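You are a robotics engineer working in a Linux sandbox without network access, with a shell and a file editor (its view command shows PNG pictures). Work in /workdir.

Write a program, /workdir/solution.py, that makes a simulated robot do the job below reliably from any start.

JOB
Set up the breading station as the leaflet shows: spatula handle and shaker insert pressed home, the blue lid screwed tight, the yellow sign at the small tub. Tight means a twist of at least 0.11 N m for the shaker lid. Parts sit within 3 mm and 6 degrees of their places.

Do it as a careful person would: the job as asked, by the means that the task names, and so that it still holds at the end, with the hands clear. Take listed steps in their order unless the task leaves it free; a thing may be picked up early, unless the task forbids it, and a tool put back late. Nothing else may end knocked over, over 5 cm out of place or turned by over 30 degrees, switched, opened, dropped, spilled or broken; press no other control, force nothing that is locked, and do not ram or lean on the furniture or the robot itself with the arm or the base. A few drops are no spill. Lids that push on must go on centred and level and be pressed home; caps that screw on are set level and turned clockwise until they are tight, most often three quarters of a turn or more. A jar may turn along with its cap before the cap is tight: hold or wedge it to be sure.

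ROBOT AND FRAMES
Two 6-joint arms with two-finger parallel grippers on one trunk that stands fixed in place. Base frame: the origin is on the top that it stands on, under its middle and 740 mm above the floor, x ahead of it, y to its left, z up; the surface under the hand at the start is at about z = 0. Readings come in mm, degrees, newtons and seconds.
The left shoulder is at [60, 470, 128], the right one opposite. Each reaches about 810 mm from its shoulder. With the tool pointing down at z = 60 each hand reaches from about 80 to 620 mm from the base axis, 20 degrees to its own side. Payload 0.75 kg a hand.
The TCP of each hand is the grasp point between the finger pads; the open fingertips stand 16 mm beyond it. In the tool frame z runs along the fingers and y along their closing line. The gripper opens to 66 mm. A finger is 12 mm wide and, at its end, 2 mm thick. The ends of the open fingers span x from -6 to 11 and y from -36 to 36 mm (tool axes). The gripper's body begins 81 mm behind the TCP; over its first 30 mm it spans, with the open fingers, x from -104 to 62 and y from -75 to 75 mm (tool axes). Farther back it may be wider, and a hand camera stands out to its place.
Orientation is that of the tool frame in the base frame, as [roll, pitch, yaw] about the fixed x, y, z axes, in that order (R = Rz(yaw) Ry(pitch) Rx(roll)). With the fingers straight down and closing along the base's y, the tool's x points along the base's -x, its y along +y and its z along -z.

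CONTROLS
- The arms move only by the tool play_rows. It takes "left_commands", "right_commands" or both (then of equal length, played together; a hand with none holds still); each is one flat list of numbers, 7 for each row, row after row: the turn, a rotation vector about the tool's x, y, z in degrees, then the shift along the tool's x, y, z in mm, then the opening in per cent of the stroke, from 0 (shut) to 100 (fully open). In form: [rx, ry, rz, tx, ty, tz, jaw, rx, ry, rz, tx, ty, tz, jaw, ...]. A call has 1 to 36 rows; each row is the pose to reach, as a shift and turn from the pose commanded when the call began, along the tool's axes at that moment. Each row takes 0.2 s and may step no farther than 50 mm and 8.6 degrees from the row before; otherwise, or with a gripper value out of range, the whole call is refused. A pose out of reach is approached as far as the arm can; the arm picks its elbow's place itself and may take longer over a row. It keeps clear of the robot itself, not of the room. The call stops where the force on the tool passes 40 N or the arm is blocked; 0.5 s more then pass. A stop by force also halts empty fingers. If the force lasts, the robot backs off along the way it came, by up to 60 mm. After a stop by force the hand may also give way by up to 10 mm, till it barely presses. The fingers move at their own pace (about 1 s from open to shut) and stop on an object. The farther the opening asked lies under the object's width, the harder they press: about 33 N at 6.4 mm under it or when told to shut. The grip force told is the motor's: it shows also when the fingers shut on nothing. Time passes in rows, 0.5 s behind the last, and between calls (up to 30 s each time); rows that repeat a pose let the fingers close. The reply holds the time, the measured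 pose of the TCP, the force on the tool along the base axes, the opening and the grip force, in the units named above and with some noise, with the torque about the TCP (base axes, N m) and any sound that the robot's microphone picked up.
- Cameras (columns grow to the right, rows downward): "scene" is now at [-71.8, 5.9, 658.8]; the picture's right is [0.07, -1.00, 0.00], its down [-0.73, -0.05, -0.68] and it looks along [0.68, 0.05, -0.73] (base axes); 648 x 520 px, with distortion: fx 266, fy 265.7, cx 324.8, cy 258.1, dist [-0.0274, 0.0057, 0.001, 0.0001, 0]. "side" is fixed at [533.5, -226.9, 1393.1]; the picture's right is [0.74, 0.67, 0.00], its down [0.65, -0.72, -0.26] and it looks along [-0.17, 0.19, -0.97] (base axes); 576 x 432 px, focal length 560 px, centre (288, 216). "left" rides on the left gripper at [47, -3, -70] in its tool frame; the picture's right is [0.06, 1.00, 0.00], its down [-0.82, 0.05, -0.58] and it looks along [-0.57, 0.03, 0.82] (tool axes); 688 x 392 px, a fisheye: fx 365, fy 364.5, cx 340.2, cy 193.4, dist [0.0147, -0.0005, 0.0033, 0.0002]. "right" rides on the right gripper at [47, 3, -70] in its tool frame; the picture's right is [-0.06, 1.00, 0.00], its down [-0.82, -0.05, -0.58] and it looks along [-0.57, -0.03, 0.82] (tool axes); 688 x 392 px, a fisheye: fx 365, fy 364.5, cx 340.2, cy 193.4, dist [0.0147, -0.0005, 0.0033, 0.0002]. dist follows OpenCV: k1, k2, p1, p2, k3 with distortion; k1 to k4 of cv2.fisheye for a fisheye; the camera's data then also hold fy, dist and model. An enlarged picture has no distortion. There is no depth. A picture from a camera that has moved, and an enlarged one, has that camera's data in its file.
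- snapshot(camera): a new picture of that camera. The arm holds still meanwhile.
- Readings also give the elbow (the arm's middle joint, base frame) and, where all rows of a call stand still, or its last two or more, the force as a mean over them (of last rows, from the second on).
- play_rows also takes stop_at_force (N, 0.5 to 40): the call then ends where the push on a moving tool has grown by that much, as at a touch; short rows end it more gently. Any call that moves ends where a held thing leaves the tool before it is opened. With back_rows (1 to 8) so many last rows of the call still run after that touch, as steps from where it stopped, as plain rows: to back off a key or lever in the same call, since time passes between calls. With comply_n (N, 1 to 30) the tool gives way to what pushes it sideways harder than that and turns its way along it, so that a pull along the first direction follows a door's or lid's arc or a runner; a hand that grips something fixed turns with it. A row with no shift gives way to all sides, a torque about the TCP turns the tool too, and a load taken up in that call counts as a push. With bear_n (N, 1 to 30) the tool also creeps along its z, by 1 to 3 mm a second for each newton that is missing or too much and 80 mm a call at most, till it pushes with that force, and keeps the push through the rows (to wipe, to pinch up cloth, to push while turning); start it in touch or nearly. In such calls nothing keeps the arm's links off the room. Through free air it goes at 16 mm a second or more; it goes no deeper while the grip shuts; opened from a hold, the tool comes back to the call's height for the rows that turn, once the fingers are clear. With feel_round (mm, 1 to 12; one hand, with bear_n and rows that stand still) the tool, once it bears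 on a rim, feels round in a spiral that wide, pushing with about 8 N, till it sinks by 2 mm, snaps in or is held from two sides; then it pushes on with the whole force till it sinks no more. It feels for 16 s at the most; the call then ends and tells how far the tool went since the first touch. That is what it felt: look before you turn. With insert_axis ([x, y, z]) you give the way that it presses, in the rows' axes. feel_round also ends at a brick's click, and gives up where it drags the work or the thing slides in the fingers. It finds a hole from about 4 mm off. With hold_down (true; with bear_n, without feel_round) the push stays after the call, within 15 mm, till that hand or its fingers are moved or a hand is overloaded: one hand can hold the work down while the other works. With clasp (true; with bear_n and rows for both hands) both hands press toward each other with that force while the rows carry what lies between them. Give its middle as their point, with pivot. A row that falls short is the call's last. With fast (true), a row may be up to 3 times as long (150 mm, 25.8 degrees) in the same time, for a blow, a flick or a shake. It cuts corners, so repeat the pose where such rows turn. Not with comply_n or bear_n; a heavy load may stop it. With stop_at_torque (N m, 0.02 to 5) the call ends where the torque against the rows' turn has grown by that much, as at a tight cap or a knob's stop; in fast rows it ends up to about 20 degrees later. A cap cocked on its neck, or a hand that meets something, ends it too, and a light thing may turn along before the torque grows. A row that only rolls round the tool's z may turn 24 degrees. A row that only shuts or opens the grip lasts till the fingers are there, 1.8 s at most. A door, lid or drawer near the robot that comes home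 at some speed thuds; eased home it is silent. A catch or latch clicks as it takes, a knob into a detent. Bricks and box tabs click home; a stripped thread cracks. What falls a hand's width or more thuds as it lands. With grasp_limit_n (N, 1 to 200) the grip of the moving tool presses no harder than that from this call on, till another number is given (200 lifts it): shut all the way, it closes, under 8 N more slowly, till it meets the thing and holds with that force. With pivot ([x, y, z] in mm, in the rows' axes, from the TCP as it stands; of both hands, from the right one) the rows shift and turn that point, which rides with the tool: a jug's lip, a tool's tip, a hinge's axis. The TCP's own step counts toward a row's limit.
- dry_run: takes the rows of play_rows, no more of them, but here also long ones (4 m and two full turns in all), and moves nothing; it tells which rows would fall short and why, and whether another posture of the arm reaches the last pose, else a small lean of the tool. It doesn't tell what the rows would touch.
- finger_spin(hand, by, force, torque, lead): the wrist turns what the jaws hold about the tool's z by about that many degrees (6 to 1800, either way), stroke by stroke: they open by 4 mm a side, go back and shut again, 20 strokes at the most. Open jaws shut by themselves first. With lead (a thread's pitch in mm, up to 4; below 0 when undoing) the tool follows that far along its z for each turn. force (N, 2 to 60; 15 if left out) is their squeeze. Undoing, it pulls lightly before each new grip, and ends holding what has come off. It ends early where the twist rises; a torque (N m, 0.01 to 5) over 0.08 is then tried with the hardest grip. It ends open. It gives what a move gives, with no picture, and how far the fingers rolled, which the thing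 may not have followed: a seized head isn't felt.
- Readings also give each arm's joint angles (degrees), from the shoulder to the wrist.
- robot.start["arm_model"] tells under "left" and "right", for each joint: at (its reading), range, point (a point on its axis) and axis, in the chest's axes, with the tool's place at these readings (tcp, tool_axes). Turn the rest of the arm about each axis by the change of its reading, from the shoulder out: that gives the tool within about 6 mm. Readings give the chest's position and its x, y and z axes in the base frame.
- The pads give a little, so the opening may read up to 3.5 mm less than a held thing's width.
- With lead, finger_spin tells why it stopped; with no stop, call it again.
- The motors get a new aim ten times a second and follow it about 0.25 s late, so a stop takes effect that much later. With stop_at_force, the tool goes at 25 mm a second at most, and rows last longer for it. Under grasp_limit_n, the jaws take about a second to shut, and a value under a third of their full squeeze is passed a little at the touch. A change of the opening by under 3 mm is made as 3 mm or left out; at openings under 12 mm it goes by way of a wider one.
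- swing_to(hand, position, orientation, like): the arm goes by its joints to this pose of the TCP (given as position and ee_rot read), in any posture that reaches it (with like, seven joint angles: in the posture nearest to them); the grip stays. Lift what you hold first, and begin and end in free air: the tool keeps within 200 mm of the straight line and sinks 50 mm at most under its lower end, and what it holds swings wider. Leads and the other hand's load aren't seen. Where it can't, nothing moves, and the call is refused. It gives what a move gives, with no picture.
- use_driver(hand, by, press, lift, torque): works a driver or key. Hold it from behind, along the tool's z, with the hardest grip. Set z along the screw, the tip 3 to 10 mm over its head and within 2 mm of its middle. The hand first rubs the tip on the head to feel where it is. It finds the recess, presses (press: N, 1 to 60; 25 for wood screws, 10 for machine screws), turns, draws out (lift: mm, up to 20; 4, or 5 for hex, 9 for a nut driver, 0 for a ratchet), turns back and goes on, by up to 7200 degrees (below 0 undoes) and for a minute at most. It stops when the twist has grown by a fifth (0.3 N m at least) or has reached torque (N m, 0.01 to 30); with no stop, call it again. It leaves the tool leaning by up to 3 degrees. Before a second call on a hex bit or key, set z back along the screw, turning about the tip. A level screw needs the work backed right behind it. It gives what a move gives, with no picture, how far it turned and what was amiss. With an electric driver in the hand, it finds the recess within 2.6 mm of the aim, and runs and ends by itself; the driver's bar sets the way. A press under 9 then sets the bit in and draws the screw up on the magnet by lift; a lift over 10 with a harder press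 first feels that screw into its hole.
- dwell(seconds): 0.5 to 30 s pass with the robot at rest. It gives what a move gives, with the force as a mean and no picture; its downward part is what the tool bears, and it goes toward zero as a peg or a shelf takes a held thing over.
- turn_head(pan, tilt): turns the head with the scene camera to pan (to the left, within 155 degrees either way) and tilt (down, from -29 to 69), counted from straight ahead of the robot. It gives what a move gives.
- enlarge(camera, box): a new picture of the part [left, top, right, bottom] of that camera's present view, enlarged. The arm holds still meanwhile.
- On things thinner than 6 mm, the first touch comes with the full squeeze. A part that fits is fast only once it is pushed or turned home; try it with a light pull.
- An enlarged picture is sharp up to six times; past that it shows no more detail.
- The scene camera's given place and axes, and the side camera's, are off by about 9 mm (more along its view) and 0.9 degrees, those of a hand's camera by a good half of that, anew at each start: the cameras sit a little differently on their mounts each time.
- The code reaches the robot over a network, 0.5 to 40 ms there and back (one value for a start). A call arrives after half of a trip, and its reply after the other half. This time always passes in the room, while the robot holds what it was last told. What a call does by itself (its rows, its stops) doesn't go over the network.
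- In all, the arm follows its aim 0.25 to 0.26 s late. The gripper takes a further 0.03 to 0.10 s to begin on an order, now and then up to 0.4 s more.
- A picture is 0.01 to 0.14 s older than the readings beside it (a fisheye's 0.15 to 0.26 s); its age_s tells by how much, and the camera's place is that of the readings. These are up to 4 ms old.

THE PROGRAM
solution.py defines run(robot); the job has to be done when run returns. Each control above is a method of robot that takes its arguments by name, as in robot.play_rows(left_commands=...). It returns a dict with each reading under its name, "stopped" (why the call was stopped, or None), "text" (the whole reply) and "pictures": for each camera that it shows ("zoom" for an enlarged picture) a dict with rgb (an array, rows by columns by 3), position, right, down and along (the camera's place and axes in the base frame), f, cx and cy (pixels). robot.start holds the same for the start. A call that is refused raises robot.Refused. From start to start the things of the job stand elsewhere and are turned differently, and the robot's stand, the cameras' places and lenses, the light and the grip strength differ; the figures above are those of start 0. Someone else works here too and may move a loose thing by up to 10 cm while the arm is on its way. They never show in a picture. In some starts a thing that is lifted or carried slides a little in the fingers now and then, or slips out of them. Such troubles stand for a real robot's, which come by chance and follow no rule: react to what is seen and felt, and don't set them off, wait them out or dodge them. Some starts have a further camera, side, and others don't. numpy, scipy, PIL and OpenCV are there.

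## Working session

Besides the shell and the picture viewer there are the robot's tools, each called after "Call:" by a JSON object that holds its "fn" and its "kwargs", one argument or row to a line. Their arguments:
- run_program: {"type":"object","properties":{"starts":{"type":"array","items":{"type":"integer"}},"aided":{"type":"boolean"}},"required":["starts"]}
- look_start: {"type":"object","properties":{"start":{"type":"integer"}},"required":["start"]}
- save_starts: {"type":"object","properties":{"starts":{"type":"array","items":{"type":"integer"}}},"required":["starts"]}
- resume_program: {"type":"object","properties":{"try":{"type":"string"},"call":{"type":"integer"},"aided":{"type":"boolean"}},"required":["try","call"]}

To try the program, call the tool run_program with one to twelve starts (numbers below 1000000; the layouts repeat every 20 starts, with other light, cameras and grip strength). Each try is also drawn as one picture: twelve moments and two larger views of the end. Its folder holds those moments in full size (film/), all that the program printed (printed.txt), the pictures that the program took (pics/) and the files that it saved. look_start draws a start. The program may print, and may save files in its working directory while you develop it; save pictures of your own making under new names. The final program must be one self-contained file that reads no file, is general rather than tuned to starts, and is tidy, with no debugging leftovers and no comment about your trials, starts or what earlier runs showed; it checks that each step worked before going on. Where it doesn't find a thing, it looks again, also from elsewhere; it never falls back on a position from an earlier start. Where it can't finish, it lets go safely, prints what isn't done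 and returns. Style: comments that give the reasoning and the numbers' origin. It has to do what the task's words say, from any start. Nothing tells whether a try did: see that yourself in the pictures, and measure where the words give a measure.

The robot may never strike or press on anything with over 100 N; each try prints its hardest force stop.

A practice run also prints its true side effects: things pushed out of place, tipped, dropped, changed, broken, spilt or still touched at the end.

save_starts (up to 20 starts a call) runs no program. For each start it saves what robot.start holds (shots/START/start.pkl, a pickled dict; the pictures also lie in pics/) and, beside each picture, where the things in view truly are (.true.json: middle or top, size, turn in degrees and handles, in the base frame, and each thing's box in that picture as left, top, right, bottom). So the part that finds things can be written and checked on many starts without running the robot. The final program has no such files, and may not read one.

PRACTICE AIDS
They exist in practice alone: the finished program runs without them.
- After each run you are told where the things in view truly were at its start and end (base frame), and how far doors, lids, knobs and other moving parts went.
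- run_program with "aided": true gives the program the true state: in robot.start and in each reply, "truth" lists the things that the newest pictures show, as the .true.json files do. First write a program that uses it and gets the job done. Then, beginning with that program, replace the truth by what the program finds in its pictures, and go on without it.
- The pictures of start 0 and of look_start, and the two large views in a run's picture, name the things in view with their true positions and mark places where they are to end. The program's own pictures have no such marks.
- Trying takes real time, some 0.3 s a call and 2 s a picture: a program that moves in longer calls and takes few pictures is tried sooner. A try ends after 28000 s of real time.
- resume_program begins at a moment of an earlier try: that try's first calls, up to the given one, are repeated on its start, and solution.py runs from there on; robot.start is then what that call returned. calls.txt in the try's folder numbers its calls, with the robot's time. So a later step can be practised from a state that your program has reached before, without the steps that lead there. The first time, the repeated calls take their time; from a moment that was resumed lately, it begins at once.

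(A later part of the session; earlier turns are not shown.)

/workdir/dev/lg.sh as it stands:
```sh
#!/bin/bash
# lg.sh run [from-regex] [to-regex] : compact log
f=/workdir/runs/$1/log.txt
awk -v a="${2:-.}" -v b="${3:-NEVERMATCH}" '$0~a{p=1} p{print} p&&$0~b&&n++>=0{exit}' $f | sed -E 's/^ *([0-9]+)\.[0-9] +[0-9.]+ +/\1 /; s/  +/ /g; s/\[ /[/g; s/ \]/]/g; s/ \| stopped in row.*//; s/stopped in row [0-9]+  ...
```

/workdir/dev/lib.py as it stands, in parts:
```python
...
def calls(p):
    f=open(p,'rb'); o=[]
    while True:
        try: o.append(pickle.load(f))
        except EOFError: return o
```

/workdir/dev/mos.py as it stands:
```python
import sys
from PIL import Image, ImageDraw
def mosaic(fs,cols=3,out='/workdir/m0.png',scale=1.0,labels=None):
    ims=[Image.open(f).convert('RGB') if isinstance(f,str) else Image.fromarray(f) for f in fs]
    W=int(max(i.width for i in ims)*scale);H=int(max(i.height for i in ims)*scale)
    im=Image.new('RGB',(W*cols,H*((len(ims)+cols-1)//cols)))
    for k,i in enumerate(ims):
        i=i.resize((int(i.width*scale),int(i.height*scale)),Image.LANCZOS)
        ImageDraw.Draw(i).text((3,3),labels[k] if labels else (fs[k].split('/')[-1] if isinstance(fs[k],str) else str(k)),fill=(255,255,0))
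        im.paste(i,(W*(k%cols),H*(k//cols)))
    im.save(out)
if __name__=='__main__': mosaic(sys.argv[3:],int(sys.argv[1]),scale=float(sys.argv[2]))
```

```bash
cd /workdir && cat dev/hooks.py dev/build.sh dev/sum.py dev/replay.py exp/e4.py; ls dev exp runs
```

```text
# ---- development hooks (not in the final program)
import os as _os, time as _time, pickle as _pickle
class Dev:
    log = None; t0 = _time.process_time(); pending = None; count = 0; truth = {}; now = 0.0; save = True; keep = []
def note(text):
    if Dev.log is None: Dev.log = open('log.txt', 'w', buffering=1)
    Dev.log.write(f"{Dev.now:6.1f} {_time.process_time() - Dev.t0:5.1f} {text}\n")
def flush_picture():
    if Dev.pending is not None and Dev.save:
        name, im = Dev.pending
        _os.makedirs('over', exist_ok=True); cv2.imwrite(f'over/{name}.jpg', im[..., ::-1], [cv2.IMWRITE_JPEG_QUALITY, 88])
    Dev.pending = None
def note_picture(cell, camera, picture):
    flush_picture(); Dev.count += 1
    if Dev.save: _os.makedirs('raw', exist_ok=True); cv2.imwrite(f'raw/{Dev.count:03d}_{camera}.jpg', picture.rgb[..., ::-1], [cv2.IMWRITE_JPEG_QUALITY, 96])
    Dev.pending = (f"{Dev.count:03d}_{camera}", np.ascontiguousarray(cv2.LUT(picture.rgb, (255 * (np.arange(256) / 255.) ** 0.7).astype(np.uint8))))
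    note(f"   picture {Dev.count} {camera} f {picture.focal[0]:.0f}")
def note_match(cell, picture, name, found, place):
    if found is None or not found.count: note(f"      {name}: not in view"); return
    w = cell.belief.pose('view')[:3, :3]
    note(f"      {name}: q {found.quality:.2f} n {found.count} sur {found.surprise:.0f} step {(w @ found.step[:3]).round(1)} {(w @ found.step[3:]).round(1)}")
    px = found.outline.lay(moved(place, found.step))[0]
    for p, o, wt in zip(px, found.offsets, found.weight):
        colour = ((0, 255, 0) if abs(o) < 1 and wt > 0 else (255, 0, 255)) if found.quality >= GOOD_MATCH else (255, 0, 0)
        cv2.circle(Dev.pending[1], tuple(np.rint(p * 4).astype(int)), 3, colour, -1, cv2.LINE_AA, 2)
TRUE={'breading board':'board','small breading tub':'small tub','mayo sign':'yellow sign','large breading tub':'large tub','crumbs sign':'orange sign','crumb sifter':'sifter','spatula head':'spatula head','herb shaker':'shaker','spatula handle':'spatula handle','shaker insert':'insert','shaker lid':'lid','utensil tray':'utensil tray','tub tray':'tub tray','breading station leaflet':'leaflet'}
class Logged:
    def __init__(s, robot):
        s.r = robot; s.start = robot.start; s.Refused = robot.Refused; s.calls = 0; s.file = open('calls.pkl', 'wb'); s.keep('start', {}, robot.start)
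    def keep(s, name, k, r):
        Dev.now = r.get('time', Dev.now)
        for t in r.get('truth', []): Dev.truth[TRUE.get(t['name'])] = dict(t, when=Dev.now)
        _pickle.dump((name, k, {**r, 'pictures': {c: {a: b for a, b in d.items() if a != 'rgb'} for c, d in r.get('pictures', {}).items()}}), s.file); s.file.flush()
    def __getattr__(s, name):
        f = getattr(s.r, name)
        def g(**k):
            s.calls += 1
            r = f(**k); s.keep(name, k, r)
            if name not in ('snapshot', 'enlarge', 'dwell'):
                h = k.get('hand') or ('left' if 'left_commands' in k else 'right')
                usual = ('left_', 'right_', 'chest', 'head pan', 'time', 'truth')
                extra = [l for l in r['text'].split('\n') if l and not l.startswith(usual) and 'joints allow' not in l]
                note(f"         #{s.calls} {name} {h[0]} {len(k.get(h + '_commands', [])) // 7} { {a: (np.round(b, 2).tolist()) for a, b in k.items() if 'commands' not in a and a != 'hand'} or ''} F{r[h + '_force']} T{r[h + '_wrist_torque']} w{r[h + '_grip_width']} {r['stopped'] or ''} {' | '.join(extra)[:400]}")
            return r
        return g
def note_state(job, name=None, arm=None):
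    b = job.belief; o = []
    for a in job.arms.values():
        if arm in (None, a): o.append(f"{a.name} sd {np.sqrt(np.diag(b.scatter(a.name, 'board'))).round(1)} zeros {a.linkage.zeros.round(1)}")
    if name:
        base = SEATS[name].base if arm is None or arm.load == name or b.frames[name].parent == SEATS[name].base else arm.name
        o = [f"{name} vs {base} sd {np.sqrt(np.diag(b.scatter(name, base))).round(2)}"]
        if arm is not None and arm.load == name: o.append(f"slid {difference(inverse(arm.grasp.pose) , b.frames[name].local).round(1)}")
        t, tb = Dev.truth.get(name), Dev.truth.get('board')
        if t and tb:
            B = flat_pose(*tb['centre'][:2], 0, tb['yaw']) @ inverse(b.pose('board')); P = B @ b.pose(name)
            o.append(f"truth-est {(np.array(t['centre']) - apply(P, THINGS[name].middle)).round(1)} yaw {wrap(t['yaw'] - yaw_of(P), THINGS[name].period or 1e-3):.0f} tilt {t['tilt']}/{tilt_of(P):.0f} age {Dev.now - t['when']:.0f}")
    note('      STATE ' + '; '.join(o))
def _plain(x):
    return {k: v for k, v in vars(x).items() if isinstance(v, (np.ndarray, float, int, str, list, tuple, bool, type(None), np.floating, set)) or k == 'seated'}
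def checkpoint(job, label, **extra):
    b = job.belief
    state = dict(frames={n: (f.parent, f.local) for n, f in b.frames.items() if isinstance(f, Frame)}, slots=b.slots, cov=b.covariance, extra=extra, count=Dev.count, truth=Dev.truth,
                 lenses={n: vars(l) for n, l in job.cell.lenses.items()}, job=_plain(job), doubtful=job.cell.doubtful,
                 arms={n: (_plain(a), _plain(a.linkage), _plain(a.linkage.true), _plain(a.model), _plain(a.grasp) if getattr(a, 'grasp', None) else None) for n, a in job.arms.items()})
    calls = job.cell.robot.calls
    _pickle.dump(state, open(f"cp_{label.replace(' ', '_')}.pkl", 'wb'))
    note(f"=== CHECKPOINT {label} call {calls}")
def restore(robot, path):
    state = _pickle.load(open(path, 'rb'))
    first = _pickle.load(open('/workdir/shots/0/start.pkl', 'rb'))
    now = robot.start; robot.start = first; job = Job(robot); robot.start = now; b = job.belief
    b.slots, b.covariance = state['slots'], state['cov']
    for n, (p, l) in state['frames'].items(): b.frames[n] = Frame(p, l)
    for n, v in state['lenses'].items(): vars(job.cell.lenses[n]).update(v)
    vars(job).update(state['job']); job.cell.doubtful = state['doubtful']
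    for n, (a, l, t, m, g) in state['arms'].items():
        arm = job.arms[n]; vars(arm).update(a); vars(arm.linkage).update(l); vars(arm.linkage.true).update(t); vars(arm.model).update(m)
        if g: arm.grasp = copy.copy(GRASPS['lid'][0]); vars(arm.grasp).update(g)
    Dev.count, Dev.truth = state['count'], state['truth']
    return job, state['extra']
_run = run
def run(robot):
    import traceback
    try:
        experiment(Logged(robot))
    except Exception:
        note(traceback.format_exc()); print(traceback.format_exc()[-600:])
    flush_picture(); print('cpu', round(_time.process_time() - Dev.t0), 'pictures', Dev.count)
def experiment(robot):
    _run(robot)
    if 'truth' in robot.start: robot.snapshot(camera='scene')
#!/bin/bash
# build.sh [experiment.py] -> development solution.py ; build.sh final -> clean one
cd /workdir
if [ "$1" = final ]; then cat src/*.py | grep -v '#DBG$' > solution.py
else (echo 'import os as _o; _o.environ["OMP_NUM_THREADS"]=_o.environ["OPENBLAS_NUM_THREADS"]="1"'; cat src/*.py dev/hooks.py $1; echo 'cv2.setNumThreads(1)') > solution.py; fi
python3 -c "import ast;ast.parse(open('solution.py').read())" && wc -l solution.py
exec(open('/workdir/dev/lib.py').read())
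import re
def verdict(L):
    tr={}
    for n,k,r in L:
        for t in r.get('truth',[]): tr[TRUE.get(t['name'])]=t
    if 'board' not in tr: return ''
    P=lambda n:flat_pose(*tr[n]['centre'][:2],0,tr[n]['yaw']); out=[]
    want={'spatula head':50,'spatula handle':152,'shaker':58,'insert':101,'lid':97,'small tub':34,'large tub':37,'sifter':45,'yellow sign':33,'orange sign':33}
    for n,s in SEATS.items():
        t=tr[n]; base=s.base; o=(inverse(P(base))@P(n)); d=np.linalg.norm(o[:2,3]-s.local[:2,3]); dz=t['centre'][2]-want[n]
        yaw=abs(wrap(yaw_of(o),360 if n in SIGNS else THINGS[n].period or 1e-3))
        if d>2.5 or abs(dz)>1.5 or yaw>4 or t['tilt']>3: out.append(f"{n}(d{d:.1f} z{dz:.0f} y{yaw:.0f} t{t['tilt']})")
    b0=[t for t in L[0][2]['truth'] if 'board' in t['name']][0]
    return f"board {np.linalg.norm(np.subtract(b0['centre'],tr['board']['centre'])):.0f}mm "+' '.join(out)
for d in sorted(glob.glob(f'/workdir/runs/{sys.argv[1]}*')):
    log=open(d+'/log.txt').read().split('\n'); L=calls(d+'/calls.pkl'); name=''
    print('==',d.split('/')[-1],log[-2][:13],f"seated {len(set(re.findall('SEATED (.*) fast',chr(10).join(log))))}",verdict(L))
    ev=[]; drops=[]
    for i,l in enumerate(log):
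        t=l[:6].strip().split('.')[0]
        if 'CHECKPOINT before' in l: name=l.split('before ')[1].split(' call')[0][-6:]
        if 'TROUBLE' in l or 'Error' in l: ev.append(f"{t} !{l[13:].replace('TROUBLE ','')[:110]}")
        elif 'FIND' in l or 'NOTE' in l: ev.append(f"{t} {l[13:].strip()}")
        elif 'feel_round' in l: ev.append(f"{t} feel {name}")
        elif 'screw went' in l and 'None' not in l: ev.append(f"{t} screw {l.split()[4]}/{l.split()[-3]}")
        elif 'play_rows' in l and re.search('stopped in|out of reach',l) and not re.search('stop_at|feel_',l): ev.append(f"{t} STOP {name} {re.search('(stopped in|out of reach).*',l).group(0)[:90]}")
        elif 'heard' in l and 'snap' not in l: ev.append(f"{t} {name} {l[l.index('heard'):][:50]}")
        elif ' lag ' in l and i and not re.search('stop_at',log[i-1]):
            a=np.array(re.findall(r'-?\d+\.\d*',l.split('lag')[1]),float)
            if np.linalg.norm(a[:3])>9: ev.append(f"{t} lag {name} {a[:3].round().astype(int)}".replace('  ',' '))
        elif 'slid [' in l:
            a=np.array(re.findall(r'-?\d+\.\d*',l.split('slid [')[1].split(']')[0]),float)
            if (np.abs(a[3:]).max()>7) and not any('slid '+name in e for e in ev): ev.append(f"{t} slid {name} {a.round().astype(int)}")
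        elif 'tracked' in l:
            a=np.array(re.findall(r'-?\d+\.\d*',l.split('[')[1]),float)
            if np.abs(a).max()>6: ev.append(f"{t} {l[13:].strip()}")
    print('   '+'; '.join(ev))
# replays the pictures of a run offline: R=Run(name); job=R.job(); R.goto(job,k) makes picture k the next one
exec(open('/workdir/dev/lib.py').read()); exec(open('/workdir/dev/hooks.py').read()); os.makedirs('/tmp/w',exist_ok=True); os.chdir('/tmp/w')
LOG=[]; VERBOSE=[False]
def note(t):
    LOG.append(t)
    if VERBOSE[0]: print(t)
def checkpoint(*a,**k): pass
class Run:
    Refused=Exception
    def __init__(s,name):
        s.dir='/workdir/runs/'+name; s.log=calls(s.dir+'/calls.pkl'); s.pics=[]; last=s.log[0][2]; s.calls=0
        s.start=dict(s.log[0][2]); s.start['pictures']={c:dict(d,rgb=np.zeros((520,648,3) if c=='scene' else (392,688,3),np.uint8)) for c,d in s.start['pictures'].items()}
        files=sorted(glob.glob(s.dir+'/raw/*.jpg')); truth={}
        for i,(n,k,r) in enumerate(s.log[1:]):
            for t in r.get('truth',[]): truth={**truth,TRUE.get(t['name']):t}
            if n in('snapshot','enlarge'):
                if len(s.pics)<len(files): s.pics.append((k['camera'],list(r['pictures'].values())[0],last,files[len(s.pics)],truth,i+1))
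            else: last=r
        s.first=int(files[0].split('/')[-1][:3]); s.next=0
    def data(s,k):
        cam,d,last,f,truth,_=s.pics[k]; return dict(d,rgb=np.ascontiguousarray(cv2.imread(f)[...,::-1]))
    def snapshot(s,camera,box=None):
        assert s.pics[s.next][0]==camera,(s.next,camera,s.pics[s.next][0])
        d=s.data(s.next); Dev.truth=s.pics[s.next][4]; s.next+=1; return {'pictures':{camera:d,'zoom':d}}
    enlarge=snapshot
    def dwell(s,**k): return s.pics[min(s.next,len(s.pics)-1)][2]
    turn_head=dwell
    def job(s,cp=None):
        if cp: job=restore(s,f'{s.dir}/cp_{cp}.pkl')[0]; s.next=Dev.count-s.first+1
        else: job=Job(s); s.next=0
        return job
    def view(s,job,number):
        "picture by its logged number, with the arms as they were"
        s.next=number-s.first; cam,d=s.pics[s.next][:2]; job.cell.at_rest=False
        old=job.cell.box; job.cell.box=lambda *a:[0]*4
        job.cell.check_loads=lambda:None
        p=job.cell.picture(cam,None if d.get('model') else [0]); job.cell.box=old; return p
def follow(self,*a,**k): self.cell.at_rest=False
Arm.follow=follow; Mover.travel=lambda s,arm,j:follow(arm)
import glob as _glob
def which(robot):
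    "the checkpoint whose arm positions match this start"
    for d in sorted(_glob.glob('/workdir/runs/015_start*')):
        p = d + '/cp_seated_lid.pkl'
        if _os.path.exists(p):
            s = _pickle.load(open(p, 'rb'))
            if all(np.linalg.norm(s['arms'][h][0]['reading'][:3, 3] - robot.start[h + '_position']) < 1.5 for h in ('left', 'right')): return p
def experiment(robot):
    job, ex = restore(robot, which(robot)); b = job.belief; cell = job.cell
    last = {}
    call = cell.call
    def logged(control, **k):
        r = call(control, **k); last.update(r); return r
    cell.call = logged
    def rep(arm, t):
        robot.snapshot(camera='scene')
        T, F = np.array(last[arm.name + '_wrist_torque']), np.array(last[arm.name + '_force'])
        lid, bd, sh = Dev.truth['lid'], Dev.truth['board'], Dev.truth['shaker']
        lag = arm.linkage.reading - arm.command
        note(f"@ {t} Tz_tool {T @ arm.reading[:3, 2]:.2f} Tz {T[2]:.2f} F {F} lag {lag.round(1)} lid {lid['centre']} {lid['yaw']} shaker {sh['yaw']} t{sh['tilt']} board {bd['centre'][:2]} {bd['yaw']} {last.get('heard', '')}")
        last.pop('heard', None)
    gs = [Grasp([0, 0, 15], Y, 49.2, 8, lean, abs(lean) / 30) for lean in leans(48, 6)]
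    def place(): return pose(b.pose('lid')[:3, 3])
    arm, run = job.planner.stroke(place(), gs, ['lid', 'shaker', 'insert'])
    job.rest(cell.other(arm)); arm.jaw = STROKE
    job.travel(arm, arm.joints_for(place() @ run[0].pose @ BACK))
    job.sight(arm, 'lid')
    arm.follow([arm.joints_for(place() @ run[0].pose @ pose(Z * -s)) for s in (30, 15, 0)], 15.0)
    high = 0
    for stroke in range(7):
        arm.settle_at(place() @ run[0].pose, (1.0, 1.5), run[0].pad)
        arm.grip(0); rep(arm, f'gripped {arm.opening}')
        for k in range(2, len(run), 2):
            stopped = arm.follow([arm.joints_for(shifted(place(), -Z) @ g.pose) for g in run[k - 1:k + 1]], 8.0, touching=True, stop_at_torque=0.25)
            rep(arm, f'turn {k * 10} {stopped}')
            high += Dev.truth['lid']['centre'][2] < 98.5 and abs(Dev.truth['lid']['yaw'] - last.get('yaw', 1e3)) < 6
            last['yaw'] = Dev.truth['lid']['yaw']
            if high >= 2: break
        arm.grip(STROKE); arm.resync(False); rep(arm, 'open')
        job.track('board'); b.loosen('lid', scatter_of(0.5, 0.5, 1.5, 0, 0, 0)); job.sight(arm, 'lid'); note(f"@ height {job.height('lid'):.1f}")
        if high >= 2: break
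        arm.follow([arm.joints_for(place() @ g.pose) for g in run[::-1]], 14.0)
    job.let_go(arm, STROKE)
dev:
ba.py
ba_init.py
ba_show.py
bodies.pkl
build.sh
bundle.py
collect.py
collect2.py
collect3.py
collect4.py
crop.py
dim.json
err.pkl
err1.py
err2.py
err3.py
err4.py
err5.py
fing.py
hooks.py
lag.pkl
lay.py
lg.sh
lib.py
models_p.py
mos.py
rd.py
replay.py
sim.py
sub.py
sum.py
t1.py
t10.py
t11.py
t12.py
t13.py
t14.py
t2.py
t3.py
t4.py
t5.py
t6.py
t7.py
t8.py
t9.py

exp:
e1.py
e2.py
e3.py
e4.py
e5.py

runs:
002_start1
003_start9
004_start0
005_start0
005_start12
005_start17
005_start9
006_start13
006_start2
007_start5
008_start0
008_start1
008_start11
008_start12
008_start15
008_start17
008_start18
008_start2
008_start3
008_start4
008_start7
008_start9
009_start0
009_start17
009_start9
010_start17
011_start17
012_start0
012_start12
012_start17
012_start9
013_start9
014_start9
015_start20
015_start21
015_start23
015_start29
015_start32
015_start33
015_start37
015_start39
016_start23
017_start20
018_start0
019_start1003
019_start112
019_start209
019_start40
019_start517
019_start53
```

```bash
cd /workdir && W=190 dev/lg.sh 019_start209 225 560 | grep -v "lag \|settle\|nudge" | head -150
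```

```text
387 shaker: q 0.36 n 225 sur 22 step [-13.1 -6.6 -0.4] [0. 0.2 0.4]
387 lid: q 0.95 n 121 sur 0 step [0.1 -0.1 -0.1] [0. -0. 0.1]
387 insert: q 0.78 n 150 sur 0 step [0.1 -0.1 0.] [0. 0. 0.1]
387 picture 104 scene f 1020
387 tub tray: q 0.79 n 179 sur 0 step [-0.4 0.2 0.1] [0.1 0.1 -0.]
387 tracked tub tray [-0.3 0.2 -0.]
387 large tub: q 0.99 n 23 sur 0 step [0.2 -0.1 0.] [0. 0. -0.2]
387 yellow sign: not in view
387 orange sign: not in view
387 FIND shaker
387 route left via 1 margin 15; ends 25 40
394 #254 l 20 F[8.9, -0.3, 3.9] T[0.07, -0.12, -0.16] w65.8 
398 #255 l 15 F[3.2, 3.7, 3.9] T[0.09, -0.05, -0.12] w65.8 
399 picture 105 scene f 1171
399 board: q 0.83 n 260 sur 0 step [0. -0. -0.] [-0. 0. 0.]
399 tracked board [0. -0. 0.]
399 picture 106 scene f 999
399 utensil tray: q 0.85 n 260 sur 0 step [-0.1 0. 0.1] [0. -0.1 0.]
399 tracked utensil tray [-0.1 0. 0.]
399 picture 107 scene f 1020
399 tub tray: q 0.82 n 260 sur 0 step [0.1 -0.1 0.] [0. 0.1 -0.1]
399 tracked tub tray [0.1 -0.1 -0.1]
399 picture 108 scene f 1577
399 shaker: q 0.31 n 260 sur 14 step [-13.9 9.8 -0.6] [-0.7 -0.1 2.9]
399 picture 109 scene f 1155
399 seek shaker [386. -136. 37.] 16 0.59 -> 0.35
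399 seek shaker [484. -164. 37.] -85 0.57 -> 0.33
399 seek shaker [401. -161. 25.] 4 0.56 -> 0.27
399 seek shaker [486. -160. 37.] -77 0.56 -> 0.32
399 seek shaker [394. -148. 25.] 16 0.56 -> 0.39
399 seek shaker [401. -152. 25.] 8 0.56 -> 0.32
399 route right via 0 margin 15; ends 40 40
408 #262 r 20 F[-9.5, -0.5, -6.0] T[0.06, 0.12, -0.09] w66.0 
409 #263 r 5 F[-12.2, -2.7, -7.0] T[0.11, 0.14, -0.13] w66.0 
410 picture 110 right f 365
410 seek shaker [467. -333. 29.] 180 0.75 -> 0.63
410 seek shaker [463. -247. 29.] 5 0.73 -> 0.58
410 seek shaker [472. -333. 29.] -169 0.73 -> 0.60
410 seek shaker [395. -267. 29.] 98 0.72 -> 0.61
410 seek shaker [467. -304. 4.] 7 0.71 -> 0.42
410 seek shaker [460. -247. 29.] 0 0.70 -> 0.59
410 shaker: q 0.60 n 124 sur 0 step [-0.6 2.2 -4.6] [0.7 0.1 0.1]
410 enter shaker [472.7 -334. 28.6] 32.9
410 picture 111 scene f 1171
410 board: q 0.82 n 260 sur 0 step [0. -0. -0.] [-0. 0. 0.]
410 tracked board [0. -0. 0.]
410 plan large tub: 143 picks 165 places, direct 0.6
410 route right via 0 margin 15; ends 40 40
418 #267 r 20 F[4.8, -2.2, 5.7] T[-0.14, -0.03, 0.09] w66.0 
420 #268 r 5 F[3.3, -3.4, 5.0] T[-0.13, -0.03, 0.07] w66.0 
420 route left via 0 margin 15; ends 40 31
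426 #269 l 24 F[1.5, 0.9, 4.1] T[0.01, 0.11, 0.0] w65.8 
427 picture 112 scene f 1580
427 large tub: q 0.79 n 260 sur 0 step [-0.2 -0.1 0.1] [0. -0. -0.1]
427 left: q 0.61 n 126 sur 5 step [0.1 -0.1 -0.] [0.6 0.5 -0.6]
427 picture 113 left f 365
427 large tub: q 0.74 n 260 sur 2 step [0.8 0.5 0.5] [0.2 -0.2 -0.2]
427 tub tray: q 0.79 n 71 sur 1 step [-0.8 -0.8 0.6] [-0.1 0. 0.]
427 orange sign: q 0.70 n 69 sur 0 step [-0.4 -0. -0.] [0.1 -0.1 -0.7]
427 STATE large tub vs left sd [0.45 0.42 0.48 0.17 0.19 0.23]; truth-est [1.5 0.1 -0.7] yaw 1 tilt 0/0 age 0
429 #273 l 2 F[-0.4, 1.1, 3.2] T[-0.11, 0.08, 0.07] w25.2 
431 #274 l 5 F[0.6, 1.0, 4.4] T[-0.02, 0.17, 0.01] w25.2 
432 #275 l 3 F[6.9, -2.2, -1.4] T[0.01, 0.16, -0.03] w25.2 
433 #276 l 3 F[-6.8, -1.7, 1.1] T[0.02, -0.05, 0.16] w25.2 
435 #277 l 3 F[7.8, -2.1, -1.2] T[0.02, 0.08, 0.05] w25.2 
436 #278 l 3 F[-5.9, 0.0, -0.2] T[0.04, -0.14, 0.07] w25.2 
437 #279 l 3 F[1.3, 0.1, 0.7] T[0.04, -0.14, 0.11] w25.2 
438 #280 l 4 F[-0.5, 1.9, -6.5] T[-0.04, -0.02, -0.09] w25.2 
440 #281 l 2 F[-0.4, 1.0, -0.2] T[0.03, -0.09, -0.01] w2.3 
440 gripped large tub: 2.3
441 #282 l 2 F[-0.3, 2.0, -6.6] T[0.01, -0.16, 0.03] w4.9 
441 lifted large tub, short by 2.5
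441 route left via 3 margin 15; ends 18 12
446 #283 l 24 F[1.8, -0.8, 0.7] T[-0.11, 0.13, 0.02] w0.0 : the held thing left the tool stopped in row 8 (left hand): the held thing left the tool; the commanded pose is now the measured on
446 TROUBLE the large tub slipped out of the fingers
446 === CHECKPOINT trouble large tub 0 call 283
447 picture 114 scene f 999
447 utensil tray: q 0.85 n 260 sur 0 step [0. -0. 0.1] [0. -0.1 -0.]
447 tracked utensil tray [0. -0. -0.]
447 sifter: q 0.88 n 260 sur 0 step [0.1 -0. -0.] [-0. 0. 0.]
447 shaker: q 0.36 n 224 sur 23 step [-14. -6.7 -0.4] [-0. 0.2 0.3]
447 lid: q 0.95 n 121 sur 0 step [0.1 -0.1 -0.1] [0. -0. 0.]
447 insert: q 0.78 n 150 sur 0 step [0.1 -0. 0.] [0. 0. 0.1]
447 picture 115 scene f 1020
447 tub tray: q 0.81 n 260 sur 0 step [0.5 0.4 0.1] [0. 0.1 0.1]
447 tracked tub tray [0.5 0.4 0.1]
447 yellow sign: q 0.92 n 71 sur 0 step [-0.2 -0. -0.] [0. 0. 0.1]
447 orange sign: q 0.43 n 88 sur 6 step [-3.8 -0.6 -0.1] [-0.1 0.1 0.4]
447 FIND shaker
447 route left via 1 margin 15; ends 17 40
454 #287 l 24 F[0.8, 1.0, -1.2] T[-0.04, -0.06, -0.11] w65.8 
455 picture 116 scene f 1171
455 board: q 0.83 n 260 sur 0 step [-0. 0. -0.] [-0. 0. -0.]
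455 tracked board [-0. 0. -0.]
455 picture 117 scene f 999
455 utensil tray: q 0.85 n 260 sur 0 step [-0.1 0. 0.1] [0. -0.1 -0.]
455 tracked utensil tray [-0.1 0. -0.]
455 picture 118 scene f 1020
455 tub tray: q 0.82 n 260 sur 0 step [0.3 0.1 0.] [0. 0.1 -0.]
455 tracked tub tray [0.3 0.1 -0.]
455 picture 119 scene f 1575
455 shaker: q 0.29 n 260 sur 13 step [-13.4 -8. -0.3] [0.2 0. 3.5]
455 picture 120 scene f 1154
455 seek shaker [489. -166. 37.] -85 0.57 -> 0.33
455 seek shaker [387. -138. 37.] 16 0.57 -> 0.39
455 seek shaker [488. -162. 37.] -77 0.56 -> 0.32
455 seek shaker [402. -163. 25.] 4 0.56 -> 0.32
455 seek shaker [405. -170. 25.] 16 0.55 -> 0.37
455 seek shaker [396. -146. 25.] 12 0.55 -> 0.41
455 route right via 0 margin 15; ends 40 40
464 #294 r 20 F[-8.2, -1.2, -4.8] T[0.1, 0.09, -0.11] w66.0 
466 #295 r 5 F[-11.0, -3.7, -6.2] T[0.05, 0.13, -0.15] w66.0 
467 picture 121 right f 365
467 seek shaker [473. -332. 29.] -175 0.76 -> 0.63
467 seek shaker [460. -336. 29.] 175 0.72 -> 0.43
467 seek shaker [469. -335. 29.] -169 0.72 -> 0.63
467 seek shaker [460. -251. 29.] 11 0.72 -> 0.60
467 seek shaker [468. -311. 4.] 7 0.72 -> 0.43
467 seek shaker [468. -291. 4.] 7 0.71 -> 0.46
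467 shaker: q 0.62 n 124 sur 0 step [-0.3 1.4 -3.2] [0.8 0.2 0.1]
467 enter shaker [473.9 -333.9 28.7] -9.3
467 FIND large tub
467 route right via 0 margin 15; ends 40 40
473 #298 r 20 F[4.9, -3.8, 4.5] T[-0.13, -0.05, 0.08] w66.0 
475 #299 r 5 F[4.3, -2.3, 3.6] T[-0.14, -0.01, 0.07] w66.0 
476 picture 122 scene f 1171
476 board: q 0.83 n 260 sur 0 step [-0. 0. -0.] [-0. 0. 0.]
476 tracked board [-0. 0. 0.]
476 picture 123 scene f 999
476 utensil tray: q 0.84 n 260 sur 0 step [0. -0. 0.1] [0. -0.1 0.]
476 tracked utensil tray [0. -0. 0.]
476 picture 124 scene f 1021
476 tub tray: q 0.79 n 260 sur 0 step [0. -0. 0.1] [0.1 0.1 -0.]
476 tracked tub tray [0. -0. -0.]
476 picture 125 scene f 1210
476 large tub: q 0.20 n 260 sur 15 step [10.9 -0.4 2.2] [-0.2 1.1 -0.9]
476 picture 126 scene f 1137
476 seek large tub [402. 295. 4.] 13 0.68 -> 0.73
476 seek large tub [402. 277. 4.] 9 0.60 -> 0.48
476 seek large tub [408. 277. 4.] 18 0.59 -> 0.46
476 seek large tub [402. 289. 4.] 4 0.58 -> 0.67
476 large tub: q 0.72 n 260 sur 0 step [-4.2 -2.4 5.1] [0.1 0.6 0.2]
476 enter large tub [396.6 295.1 3.5] -76.4
476 FIND orange sign
476 picture 127 scene f 1171
476 board: q 0.82 n 260 sur 0 step [0. -0. -0.] [-0. 0. -0.]
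476 tracked board [0. -0. -0.]
476 picture 128 scene f 999
476 utensil tray: q 0.84 n 260 sur 0 step [0. 0. 0.] [0. -0.1 0.]
476 tracked utensil tray [-0. 0. 0.]
```

```bash
cd /workdir && grep -n "gripped\|held thing left\|TROUBLE\|slid \[\|lifted\|route\|SEATED\|plan " runs/019_start209/log.txt | cut -c1-230 | head -120; ls runs/019_start209 | head -50
```

```text
80:  11.5  12.5       route left via 0 margin 15; ends 40 40
89:  29.1  13.8       route left via 0 margin 15; ends 40 40
98:  33.1  14.9       route left via 0 margin 15; ends 40 40
109:  38.8  16.0       route left via 0 margin 15; ends 40 40
112:  42.5  16.2       route right via 0 margin 15; ends 40 40
121:  47.8  17.6       route right via 0 margin 15; ends 40 40
130:  52.0  18.6       route right via 0 margin 15; ends 40 40
141:  57.6  19.9       route right via 0 margin 15; ends 40 40
164:  62.5  22.8    plan spatula head: 86 picks 61 places, direct 0.8
165:  62.5  22.9       route right via 0 margin 15; ends 40 27
186:  79.8  24.4    gripped spatula head: 10.9
189:  81.6  24.5    lifted spatula head, short by 1.4
193:  82.7  26.7       route right via 2 margin 15; ends 17 22
198:  91.3  27.1       route left via 0 margin 15; ends 40 36
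214:  99.0  29.2       STATE spatula head vs board sd [0.29 0.31 0.32 0.23 0.23 0.26]; slid [ 1.3 -0.7  4.5  0.4 -1.6 -0.5]; truth-est [-1.3  0.2  0.5] yaw -1 tilt 1/2 age 0
244: 112.0  30.7       STATE spatula head vs board sd [0.27 0.25 0.29 0.18 0.21 0.24]; slid [ 1.  -0.5  4.9  0.3 -1.6 -0.5]; truth-est [-1.7  0.2  1.1] yaw -0 tilt 1/0 age 0
266: 118.6  32.3       STATE spatula head vs board sd [0.26 0.23 0.27 0.16 0.22 0.25]; slid [ 1.2 -0.3  5.   0.1 -1.6 -0.4]; truth-est [-1.2 -0.1  0.8] yaw -1 tilt 1/1 age 0
297: 148.2  34.7    SEATED spatula head fast False
318: 148.2  37.1    plan spatula handle: 98 picks 72 places, direct 1.5
319: 148.2  37.2       route left via 0 margin 15; ends 34 40
324: 159.8  39.0       route right via 2 margin 15; ends 26 30
348: 178.4  40.6    gripped spatula handle: 4.9
351: 180.2  40.7    lifted spatula handle, short by 1.5
355: 181.3  41.3       route right via 1 margin 15; ends 14 22
358: 187.1  41.8       route left via 0 margin 15; ends 40 40
377: 194.9  43.6       STATE spatula handle vs spatula head sd [0.25 0.23 0.35 0.23 0.2  1.09]; slid [-0.1 -0.6  1.  -0.1  0.1  0.3]; truth-est [-0.1 -0.5 -1.3] yaw -1 tilt 1/1 age 0
410: 205.9  45.1       STATE spatula handle vs spatula head sd [0.21 0.17 0.31 0.18 0.19 0.88]; slid [-1.9 -0.7  2.1  0.   0.4  0.3]; truth-est [-0.6 -0.1 -0.9] yaw -0 tilt 0/0 age 0
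443: 215.2  46.7       STATE spatula handle vs spatula head sd [0.2  0.16 0.31 0.18 0.18 0.78]; slid [-1.8 -0.5  1.9 -0.1  0.4  0.3]; truth-est [-0.1 -0.5 -0.8] yaw -0 tilt 0/0 age 0
483: 231.2  48.9    SEATED spatula handle fast True
503: 231.2  51.0    plan shaker: 48 picks 32 places, direct 0.1
504: 231.2  51.2       route left via 0 margin 15; ends 40 40
509: 242.2  51.6       route right via 1 margin 15; ends 29 11
529: 256.6  52.9    gripped shaker: 49.1
532: 257.6  53.0    lifted shaker, short by -0.1
533: 257.6  53.1       route right via 0 margin 15; ends 20 22
534: 260.1  53.1          #173 play_rows r 10  F[0.1, -0.3, -1.0] T[0.09, -0.07, -0.05] w0.0 stopped in row 7 (right hand): the held thing left the tool; the commanded pose is now the measured one stopped in row 7 (right hand): th
535: 260.1  53.1 TROUBLE the shaker slipped out of the fingers
551: 261.2  68.2       route right via 3 margin 8; ends 8 40
574: 283.4  71.1       route right via 0 margin 15; ends 40 40
591: 294.2  73.9    plan shaker: 20 picks 33 places, direct inf
592: 294.2  74.0    plan shaker: handover inf after 0
593: 294.2  74.0 TROUBLE no hand can bring the shaker to its place
610: 294.2  76.1       route right via 0 margin 15; ends 40 40
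633: 307.2  79.9       route right via 0 margin 15; ends 40 40
650: 318.4  83.1    plan shaker: 20 picks 33 places, direct inf
651: 318.4  83.3    plan shaker: handover inf after 0
652: 318.4  83.3 TROUBLE no hand can bring the shaker to its place
672: 318.4  85.2       route right via 0 margin 15; ends 40 40
695: 330.9  88.9       route right via 0 margin 15; ends 40 40
712: 342.0  92.0    plan small tub: 119 picks 173 places, direct 0.4
713: 342.0  92.2       route right via 0 margin 15; ends 40 40
718: 351.6  92.6       route left via 0 margin 15; ends 40 18
736: 366.8  93.9    gripped small tub: 2.1
739: 367.8  93.9    lifted small tub, short by -0.2
740: 367.8  94.1       route left via 1 margin 15; ends 20 22
749: 372.5  95.1       STATE small tub vs board sd [0.51 0.55 0.87 0.33 0.46 0.24]; slid [-0.6  1.   1.7 -1.1  0.3 -0.8]; truth-est [-0.4  0.9 -0.3] yaw -0 tilt 0/1 age 0
765: 378.6  95.7       STATE small tub vs board sd [0.5  0.49 0.75 0.32 0.55 0.22]; slid [-0.8  0.9  1.6 -0.9  0.1 -0.8]; truth-est [-0.7  0.8 -0.4] yaw 0 tilt 1/0 age 0
796: 387.3  96.8    SEATED small tub fast False
813: 387.3  98.6       route left via 1 margin 15; ends 25 40
836: 399.7 102.6       route right via 0 margin 15; ends 40 40
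853: 410.9 105.7    plan large tub: 143 picks 165 places, direct 0.6
854: 410.9 105.9       route right via 0 margin 15; ends 40 40
859: 420.4 106.2       route left via 0 margin 15; ends 40 31
892: 440.0 107.7    gripped large tub: 2.3
895: 441.0 107.8    lifted large tub, short by 2.5
896: 441.0 110.4       route left via 3 margin 15; ends 18 12
897: 446.3 110.5          #283 play_rows l 24  F[1.8, -0.8, 0.7] T[-0.11, 0.13, 0.02] w0.0 stopped in row 8 (left hand): the held thing left the tool; the commanded pose is now the measured one stopped in row 8 (left hand): the he
898: 446.3 110.5 TROUBLE the large tub slipped out of the fingers
913: 447.4 112.4       route left via 1 margin 15; ends 17 40
934: 455.9 116.1       route right via 0 margin 15; ends 40 40
949: 467.1 118.3       route right via 0 margin 15; ends 40 40
996: 476.7 125.8    plan large tub: 154 picks 165 places, direct 0.5
997: 476.7 125.9       route left via 0 margin 15; ends 40 31
1013: 495.2 127.5    gripped large tub: 2.1
1014: 497.2 127.6          #319 play_rows l 4  F[1.3, -0.7, 0.8] T[0.02, 0.14, -0.06] w0.0 stopped in row 4 (left hand): the held thing left the tool; the commanded pose is now the measured one stopped in row 4 (left hand): the he
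1015: 497.2 127.6 TROUBLE the large tub slipped out of the fingers
1029: 498.3 129.2       route left via 1 margin 15; ends 26 40
1050: 504.9 132.7       route right via 0 margin 15; ends 40 40
1056: 515.8 133.8       route right via 0 margin 15; ends 40 40
1095: 524.1 139.7       route right via 0 margin 15; ends 40 40
1110: 537.7 141.1       route right via 0 margin 15; ends 40 40
1137: 546.2 143.5    plan large tub: 154 picks 165 places, direct 0.9
1138: 546.2 143.6       route left via 0 margin 15; ends 40 31
1159: 563.5 144.5    gripped large tub: 2.1
1162: 564.9 144.5    lifted large tub, short by -0.4
1163: 564.9 146.4       route left via 2 margin 15; ends 15 12
1172: 572.9 147.1       STATE large tub vs board sd [0.25 0.54 0.58 0.19 0.22 0.19]; slid [ 1.8  6.5 -6.8 -9.4  1.  -1.4]; truth-est [-0.6  0.6  0.9] yaw -0 tilt 11/11 age 0
1173: 572.9 147.1 TROUBLE the large tub has slid too far in the fingers
calls.pkl
calls.txt
cp_before_insert.pkl
cp_before_large_tub.pkl
cp_before_lid.pkl
cp_before_shaker.pkl
cp_before_small_tub.pkl
cp_before_spatula_handle.pkl
cp_before_spatula_head.pkl
cp_lined_up_small_tub.pkl
cp_lined_up_spatula_handle.pkl
cp_lined_up_spatula_head.pkl
cp_seated_small_tub.pkl
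cp_seated_spatula_handle.pkl
cp_seated_spatula_head.pkl
cp_trouble_large_tub_0.pkl
cp_trouble_large_tub_1.pkl
cp_trouble_large_tub_2.pkl
cp_trouble_shaker_0.pkl
cp_trouble_shaker_1.pkl
cp_trouble_shaker_2.pkl
film
film.png
log.txt
over
pics
printed.txt
raw
solution.py
```

```bash
cd /workdir && nproc && cat dev/lib.py && python3 - <<'E'
exec(open('/workdir/dev/lib.py').read())
L=calls('runs/019_start209/calls.pkl')
tr={}
for n,k,r in L:
    for t in r.get('truth',[]): tr[t['name']]=t
for n in ('herb shaker','crumbs sign','spatula handle','shaker insert','large breading tub'): print(tr[n])
print([ (n,k) for n,k,r in L if n=='enlarge'][:2])
print([ (c,{a:b for a,b in d.items()}) for n,k,r in L if n=='enlarge' for c,d in r['pictures'].items()][0])
E
ls runs/006_start2 runs/006_start2/pics | head -30
```

```text
2
import os
os.environ['OMP_NUM_THREADS']=os.environ['OPENBLAS_NUM_THREADS']='1'
import pickle,sys,time,json,glob
for f in sorted(glob.glob('/workdir/src/*.py')): exec(compile(open(f).read(),f,'exec'))
sys.path.insert(0,'/workdir/dev')
from mos import mosaic
np.set_printoptions(suppress=True,linewidth=190,precision=2)
TRUE={'breading board':'board','small breading tub':'small tub','mayo sign':'yellow sign','large breading tub':'large tub','crumbs sign':'orange sign','crumb sifter':'sifter','spatula head':'spatula head','herb shaker':'shaker','spatula handle':'spatula handle','shaker insert':'insert','shaker lid':'lid','utensil tray':'utensil tray','tub tray':'tub tray','breading station leaflet':'leaflet'}
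def truth_of(start):
    tr={}
    for f in glob.glob(f'/workdir/shots/{start%20}/pics/*.true.json'):
        for t in json.load(open(f))['things']:
            if t['name'] in TRUE: tr[TRUE[t['name']]]=flat_pose(*t['centre'][:2],t['foot_top_z'][0],t['yaw'])
    return tr
def draw(rgb,ms,k=2):
    im=np.ascontiguousarray((255*(rgb/255.)**0.7).astype(np.uint8)); im=cv2.resize(im,None,fx=k,fy=k,interpolation=cv2.INTER_CUBIC)
    for m,place in ms:
        px,n,_=m.outline.lay(place)
        for p,o,w in zip(px,m.offsets,m.weight):
            cv2.circle(im,tuple(np.rint((p*k+(k-1)/2)*4).astype(int)),5,(0,255,0) if abs(o)<1 and w>0 else (255,0,255),-1,cv2.LINE_AA,2)
    return im
def calls(p):
    f=open(p,'rb'); o=[]
    while True:
        try: o.append(pickle.load(f))
        except EOFError: return o
{'name': 'herb shaker', 'centre': [389.0, -158.0, 43.0], 'size': [50.0, 50.0, 91.0], 'yaw': 90.0, 'tilt': 101, 'foot_top_z': [10.0, 76.0]}
{'name': 'crumbs sign', 'centre': [337.0, 237.0, 25.0], 'size': [50.0, 5.0, 42.0], 'yaw': -74.0, 'tilt': 17, 'foot_top_z': [4.0, 45.0]}
{'name': 'spatula handle', 'centre': [457.0, 52.0, 152.0], 'size': [14.0, 6.0, 170.0], 'yaw': -91.0, 'tilt': 0, 'foot_top_z': [67.0, 237.0]}
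{'name': 'shaker insert', 'centre': [228.0, -299.0, 10.0], 'size': [39.0, 39.0, 11.0], 'yaw': -83.0, 'tilt': 0, 'foot_top_z': [4.0, 15.0]}
{'name': 'large breading tub', 'centre': [355.0, -110.0, 84.0], 'size': [130.0, 130.0, 50.0], 'yaw': -91.0, 'tilt': 11, 'foot_top_z': [45.0, 123.0]}
[('enlarge', {'camera': 'scene', 'box': [273.48192789305244, 190.4814660959314, 428.73068381961684, 297.2875456581344]}), ('enlarge', {'camera': 'scene', 'box': [252.87006851864376, 67.016479274169, 468.76834444369854, 220.59274549684466]})]
('zoom', {'position': array([-84.6,   6.4, 643.1]), 'right': array([ 0.09, -1.  ,  0.  ]), 'down': array([-0.84, -0.07, -0.53]), 'along': array([ 0.53,  0.05, -0.85]), 'f': 1106.7, 'cx': 213.7, 'cy': 319.7, 'age_s': 0.053})
runs/006_start2:
calls.txt
film
film.png
log.pkl
pics
printed.txt
solution.py

runs/006_start2/pics:
000_left.json
000_left.png
000_right.json
000_right.png
000_scene.json
000_scene.png
000_side.json
000_side.png
006_scene.json
006_scene.png
011_right.json
011_right.png
012_zoom.json
012_zoom.png
017_right.json
017_right.png
018_zoom.json
018_zoom.png
023_right.json
023_right.png
```

```bash
cd /workdir && grep -n "picture\|CHECKPOINT before" runs/019_start40/log.txt | awk '{printf "%s ", ($3=="===")? "\n"$6$7 : $4 substr($5,1,1)}'; echo
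```

```text
picture1 picture2 picture3 picture4 picture5 picture6 picture7 picture8 picture9 picture1 picture1 picture1 picture1 picture1 picture1 picture1 picture1 picture1 picture1 picture2 picture2 ===C picture2 picture2 picture2 picture2 picture2 picture2 picture2 picture2 picture3 picture3 picture3 picture3 picture3 picture3 picture3 picture3 picture3 picture3 picture4 picture4 picture4 ===C picture4 picture4 picture4 picture4 picture4 picture4 picture4 picture5 picture5 picture5 picture5 picture5 picture5 picture5 picture5 picture5 picture5 picture6 picture6 picture6 picture6 ===C picture6 picture6 picture6 picture6 picture6 picture6 picture7 picture7 picture7 picture7 picture7 picture7 picture7 picture7 picture7 picture7 ===C picture8 picture8 picture8 picture8 picture8 picture8 picture8 picture8 picture8 picture8 picture9 picture9 picture9 picture9 picture9 picture9 ===C picture9 picture9 picture9 picture9 picture1 picture1 picture1 picture1 picture1 picture1 picture1 picture1 picture1 picture1 picture1 picture1 picture1 picture1 picture1 picture1 picture1 picture1 picture1 picture1 picture1 picture1 picture1 picture1 picture1 picture1 picture1 picture1 picture1 picture1 picture1 picture1 ===C picture1 picture1 picture1 picture1 picture1 picture1 picture1 picture1 picture1 picture1 picture1 picture1 ===C picture1 picture1 picture1 picture1 picture1 picture1 picture1 picture1 picture1 picture1 picture1 picture1 ===C picture1 picture1 picture1 picture1 picture1 picture1 picture1 picture1 picture1 picture1 picture1 picture1 ===C picture1 picture1 picture1 picture1 picture1 picture1 picture1 picture1 picture1 picture1 picture1 picture1 picture1 picture1 picture1 picture1 ===C picture1 picture1 picture1 picture1 picture1 picture1 picture1 picture1 picture1 picture1 picture1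 picture1 picture1 picture1 picture1 picture1 
```

```bash
cd /workdir && ls runs/006_start2/pics/*zoom.png runs/006_start13/pics/*zoom.png | wc -l; python3 dev/mos.py 6 0.42 $(ls runs/006_start2/pics/*zoom.png | head -24)
```

```text
66
```

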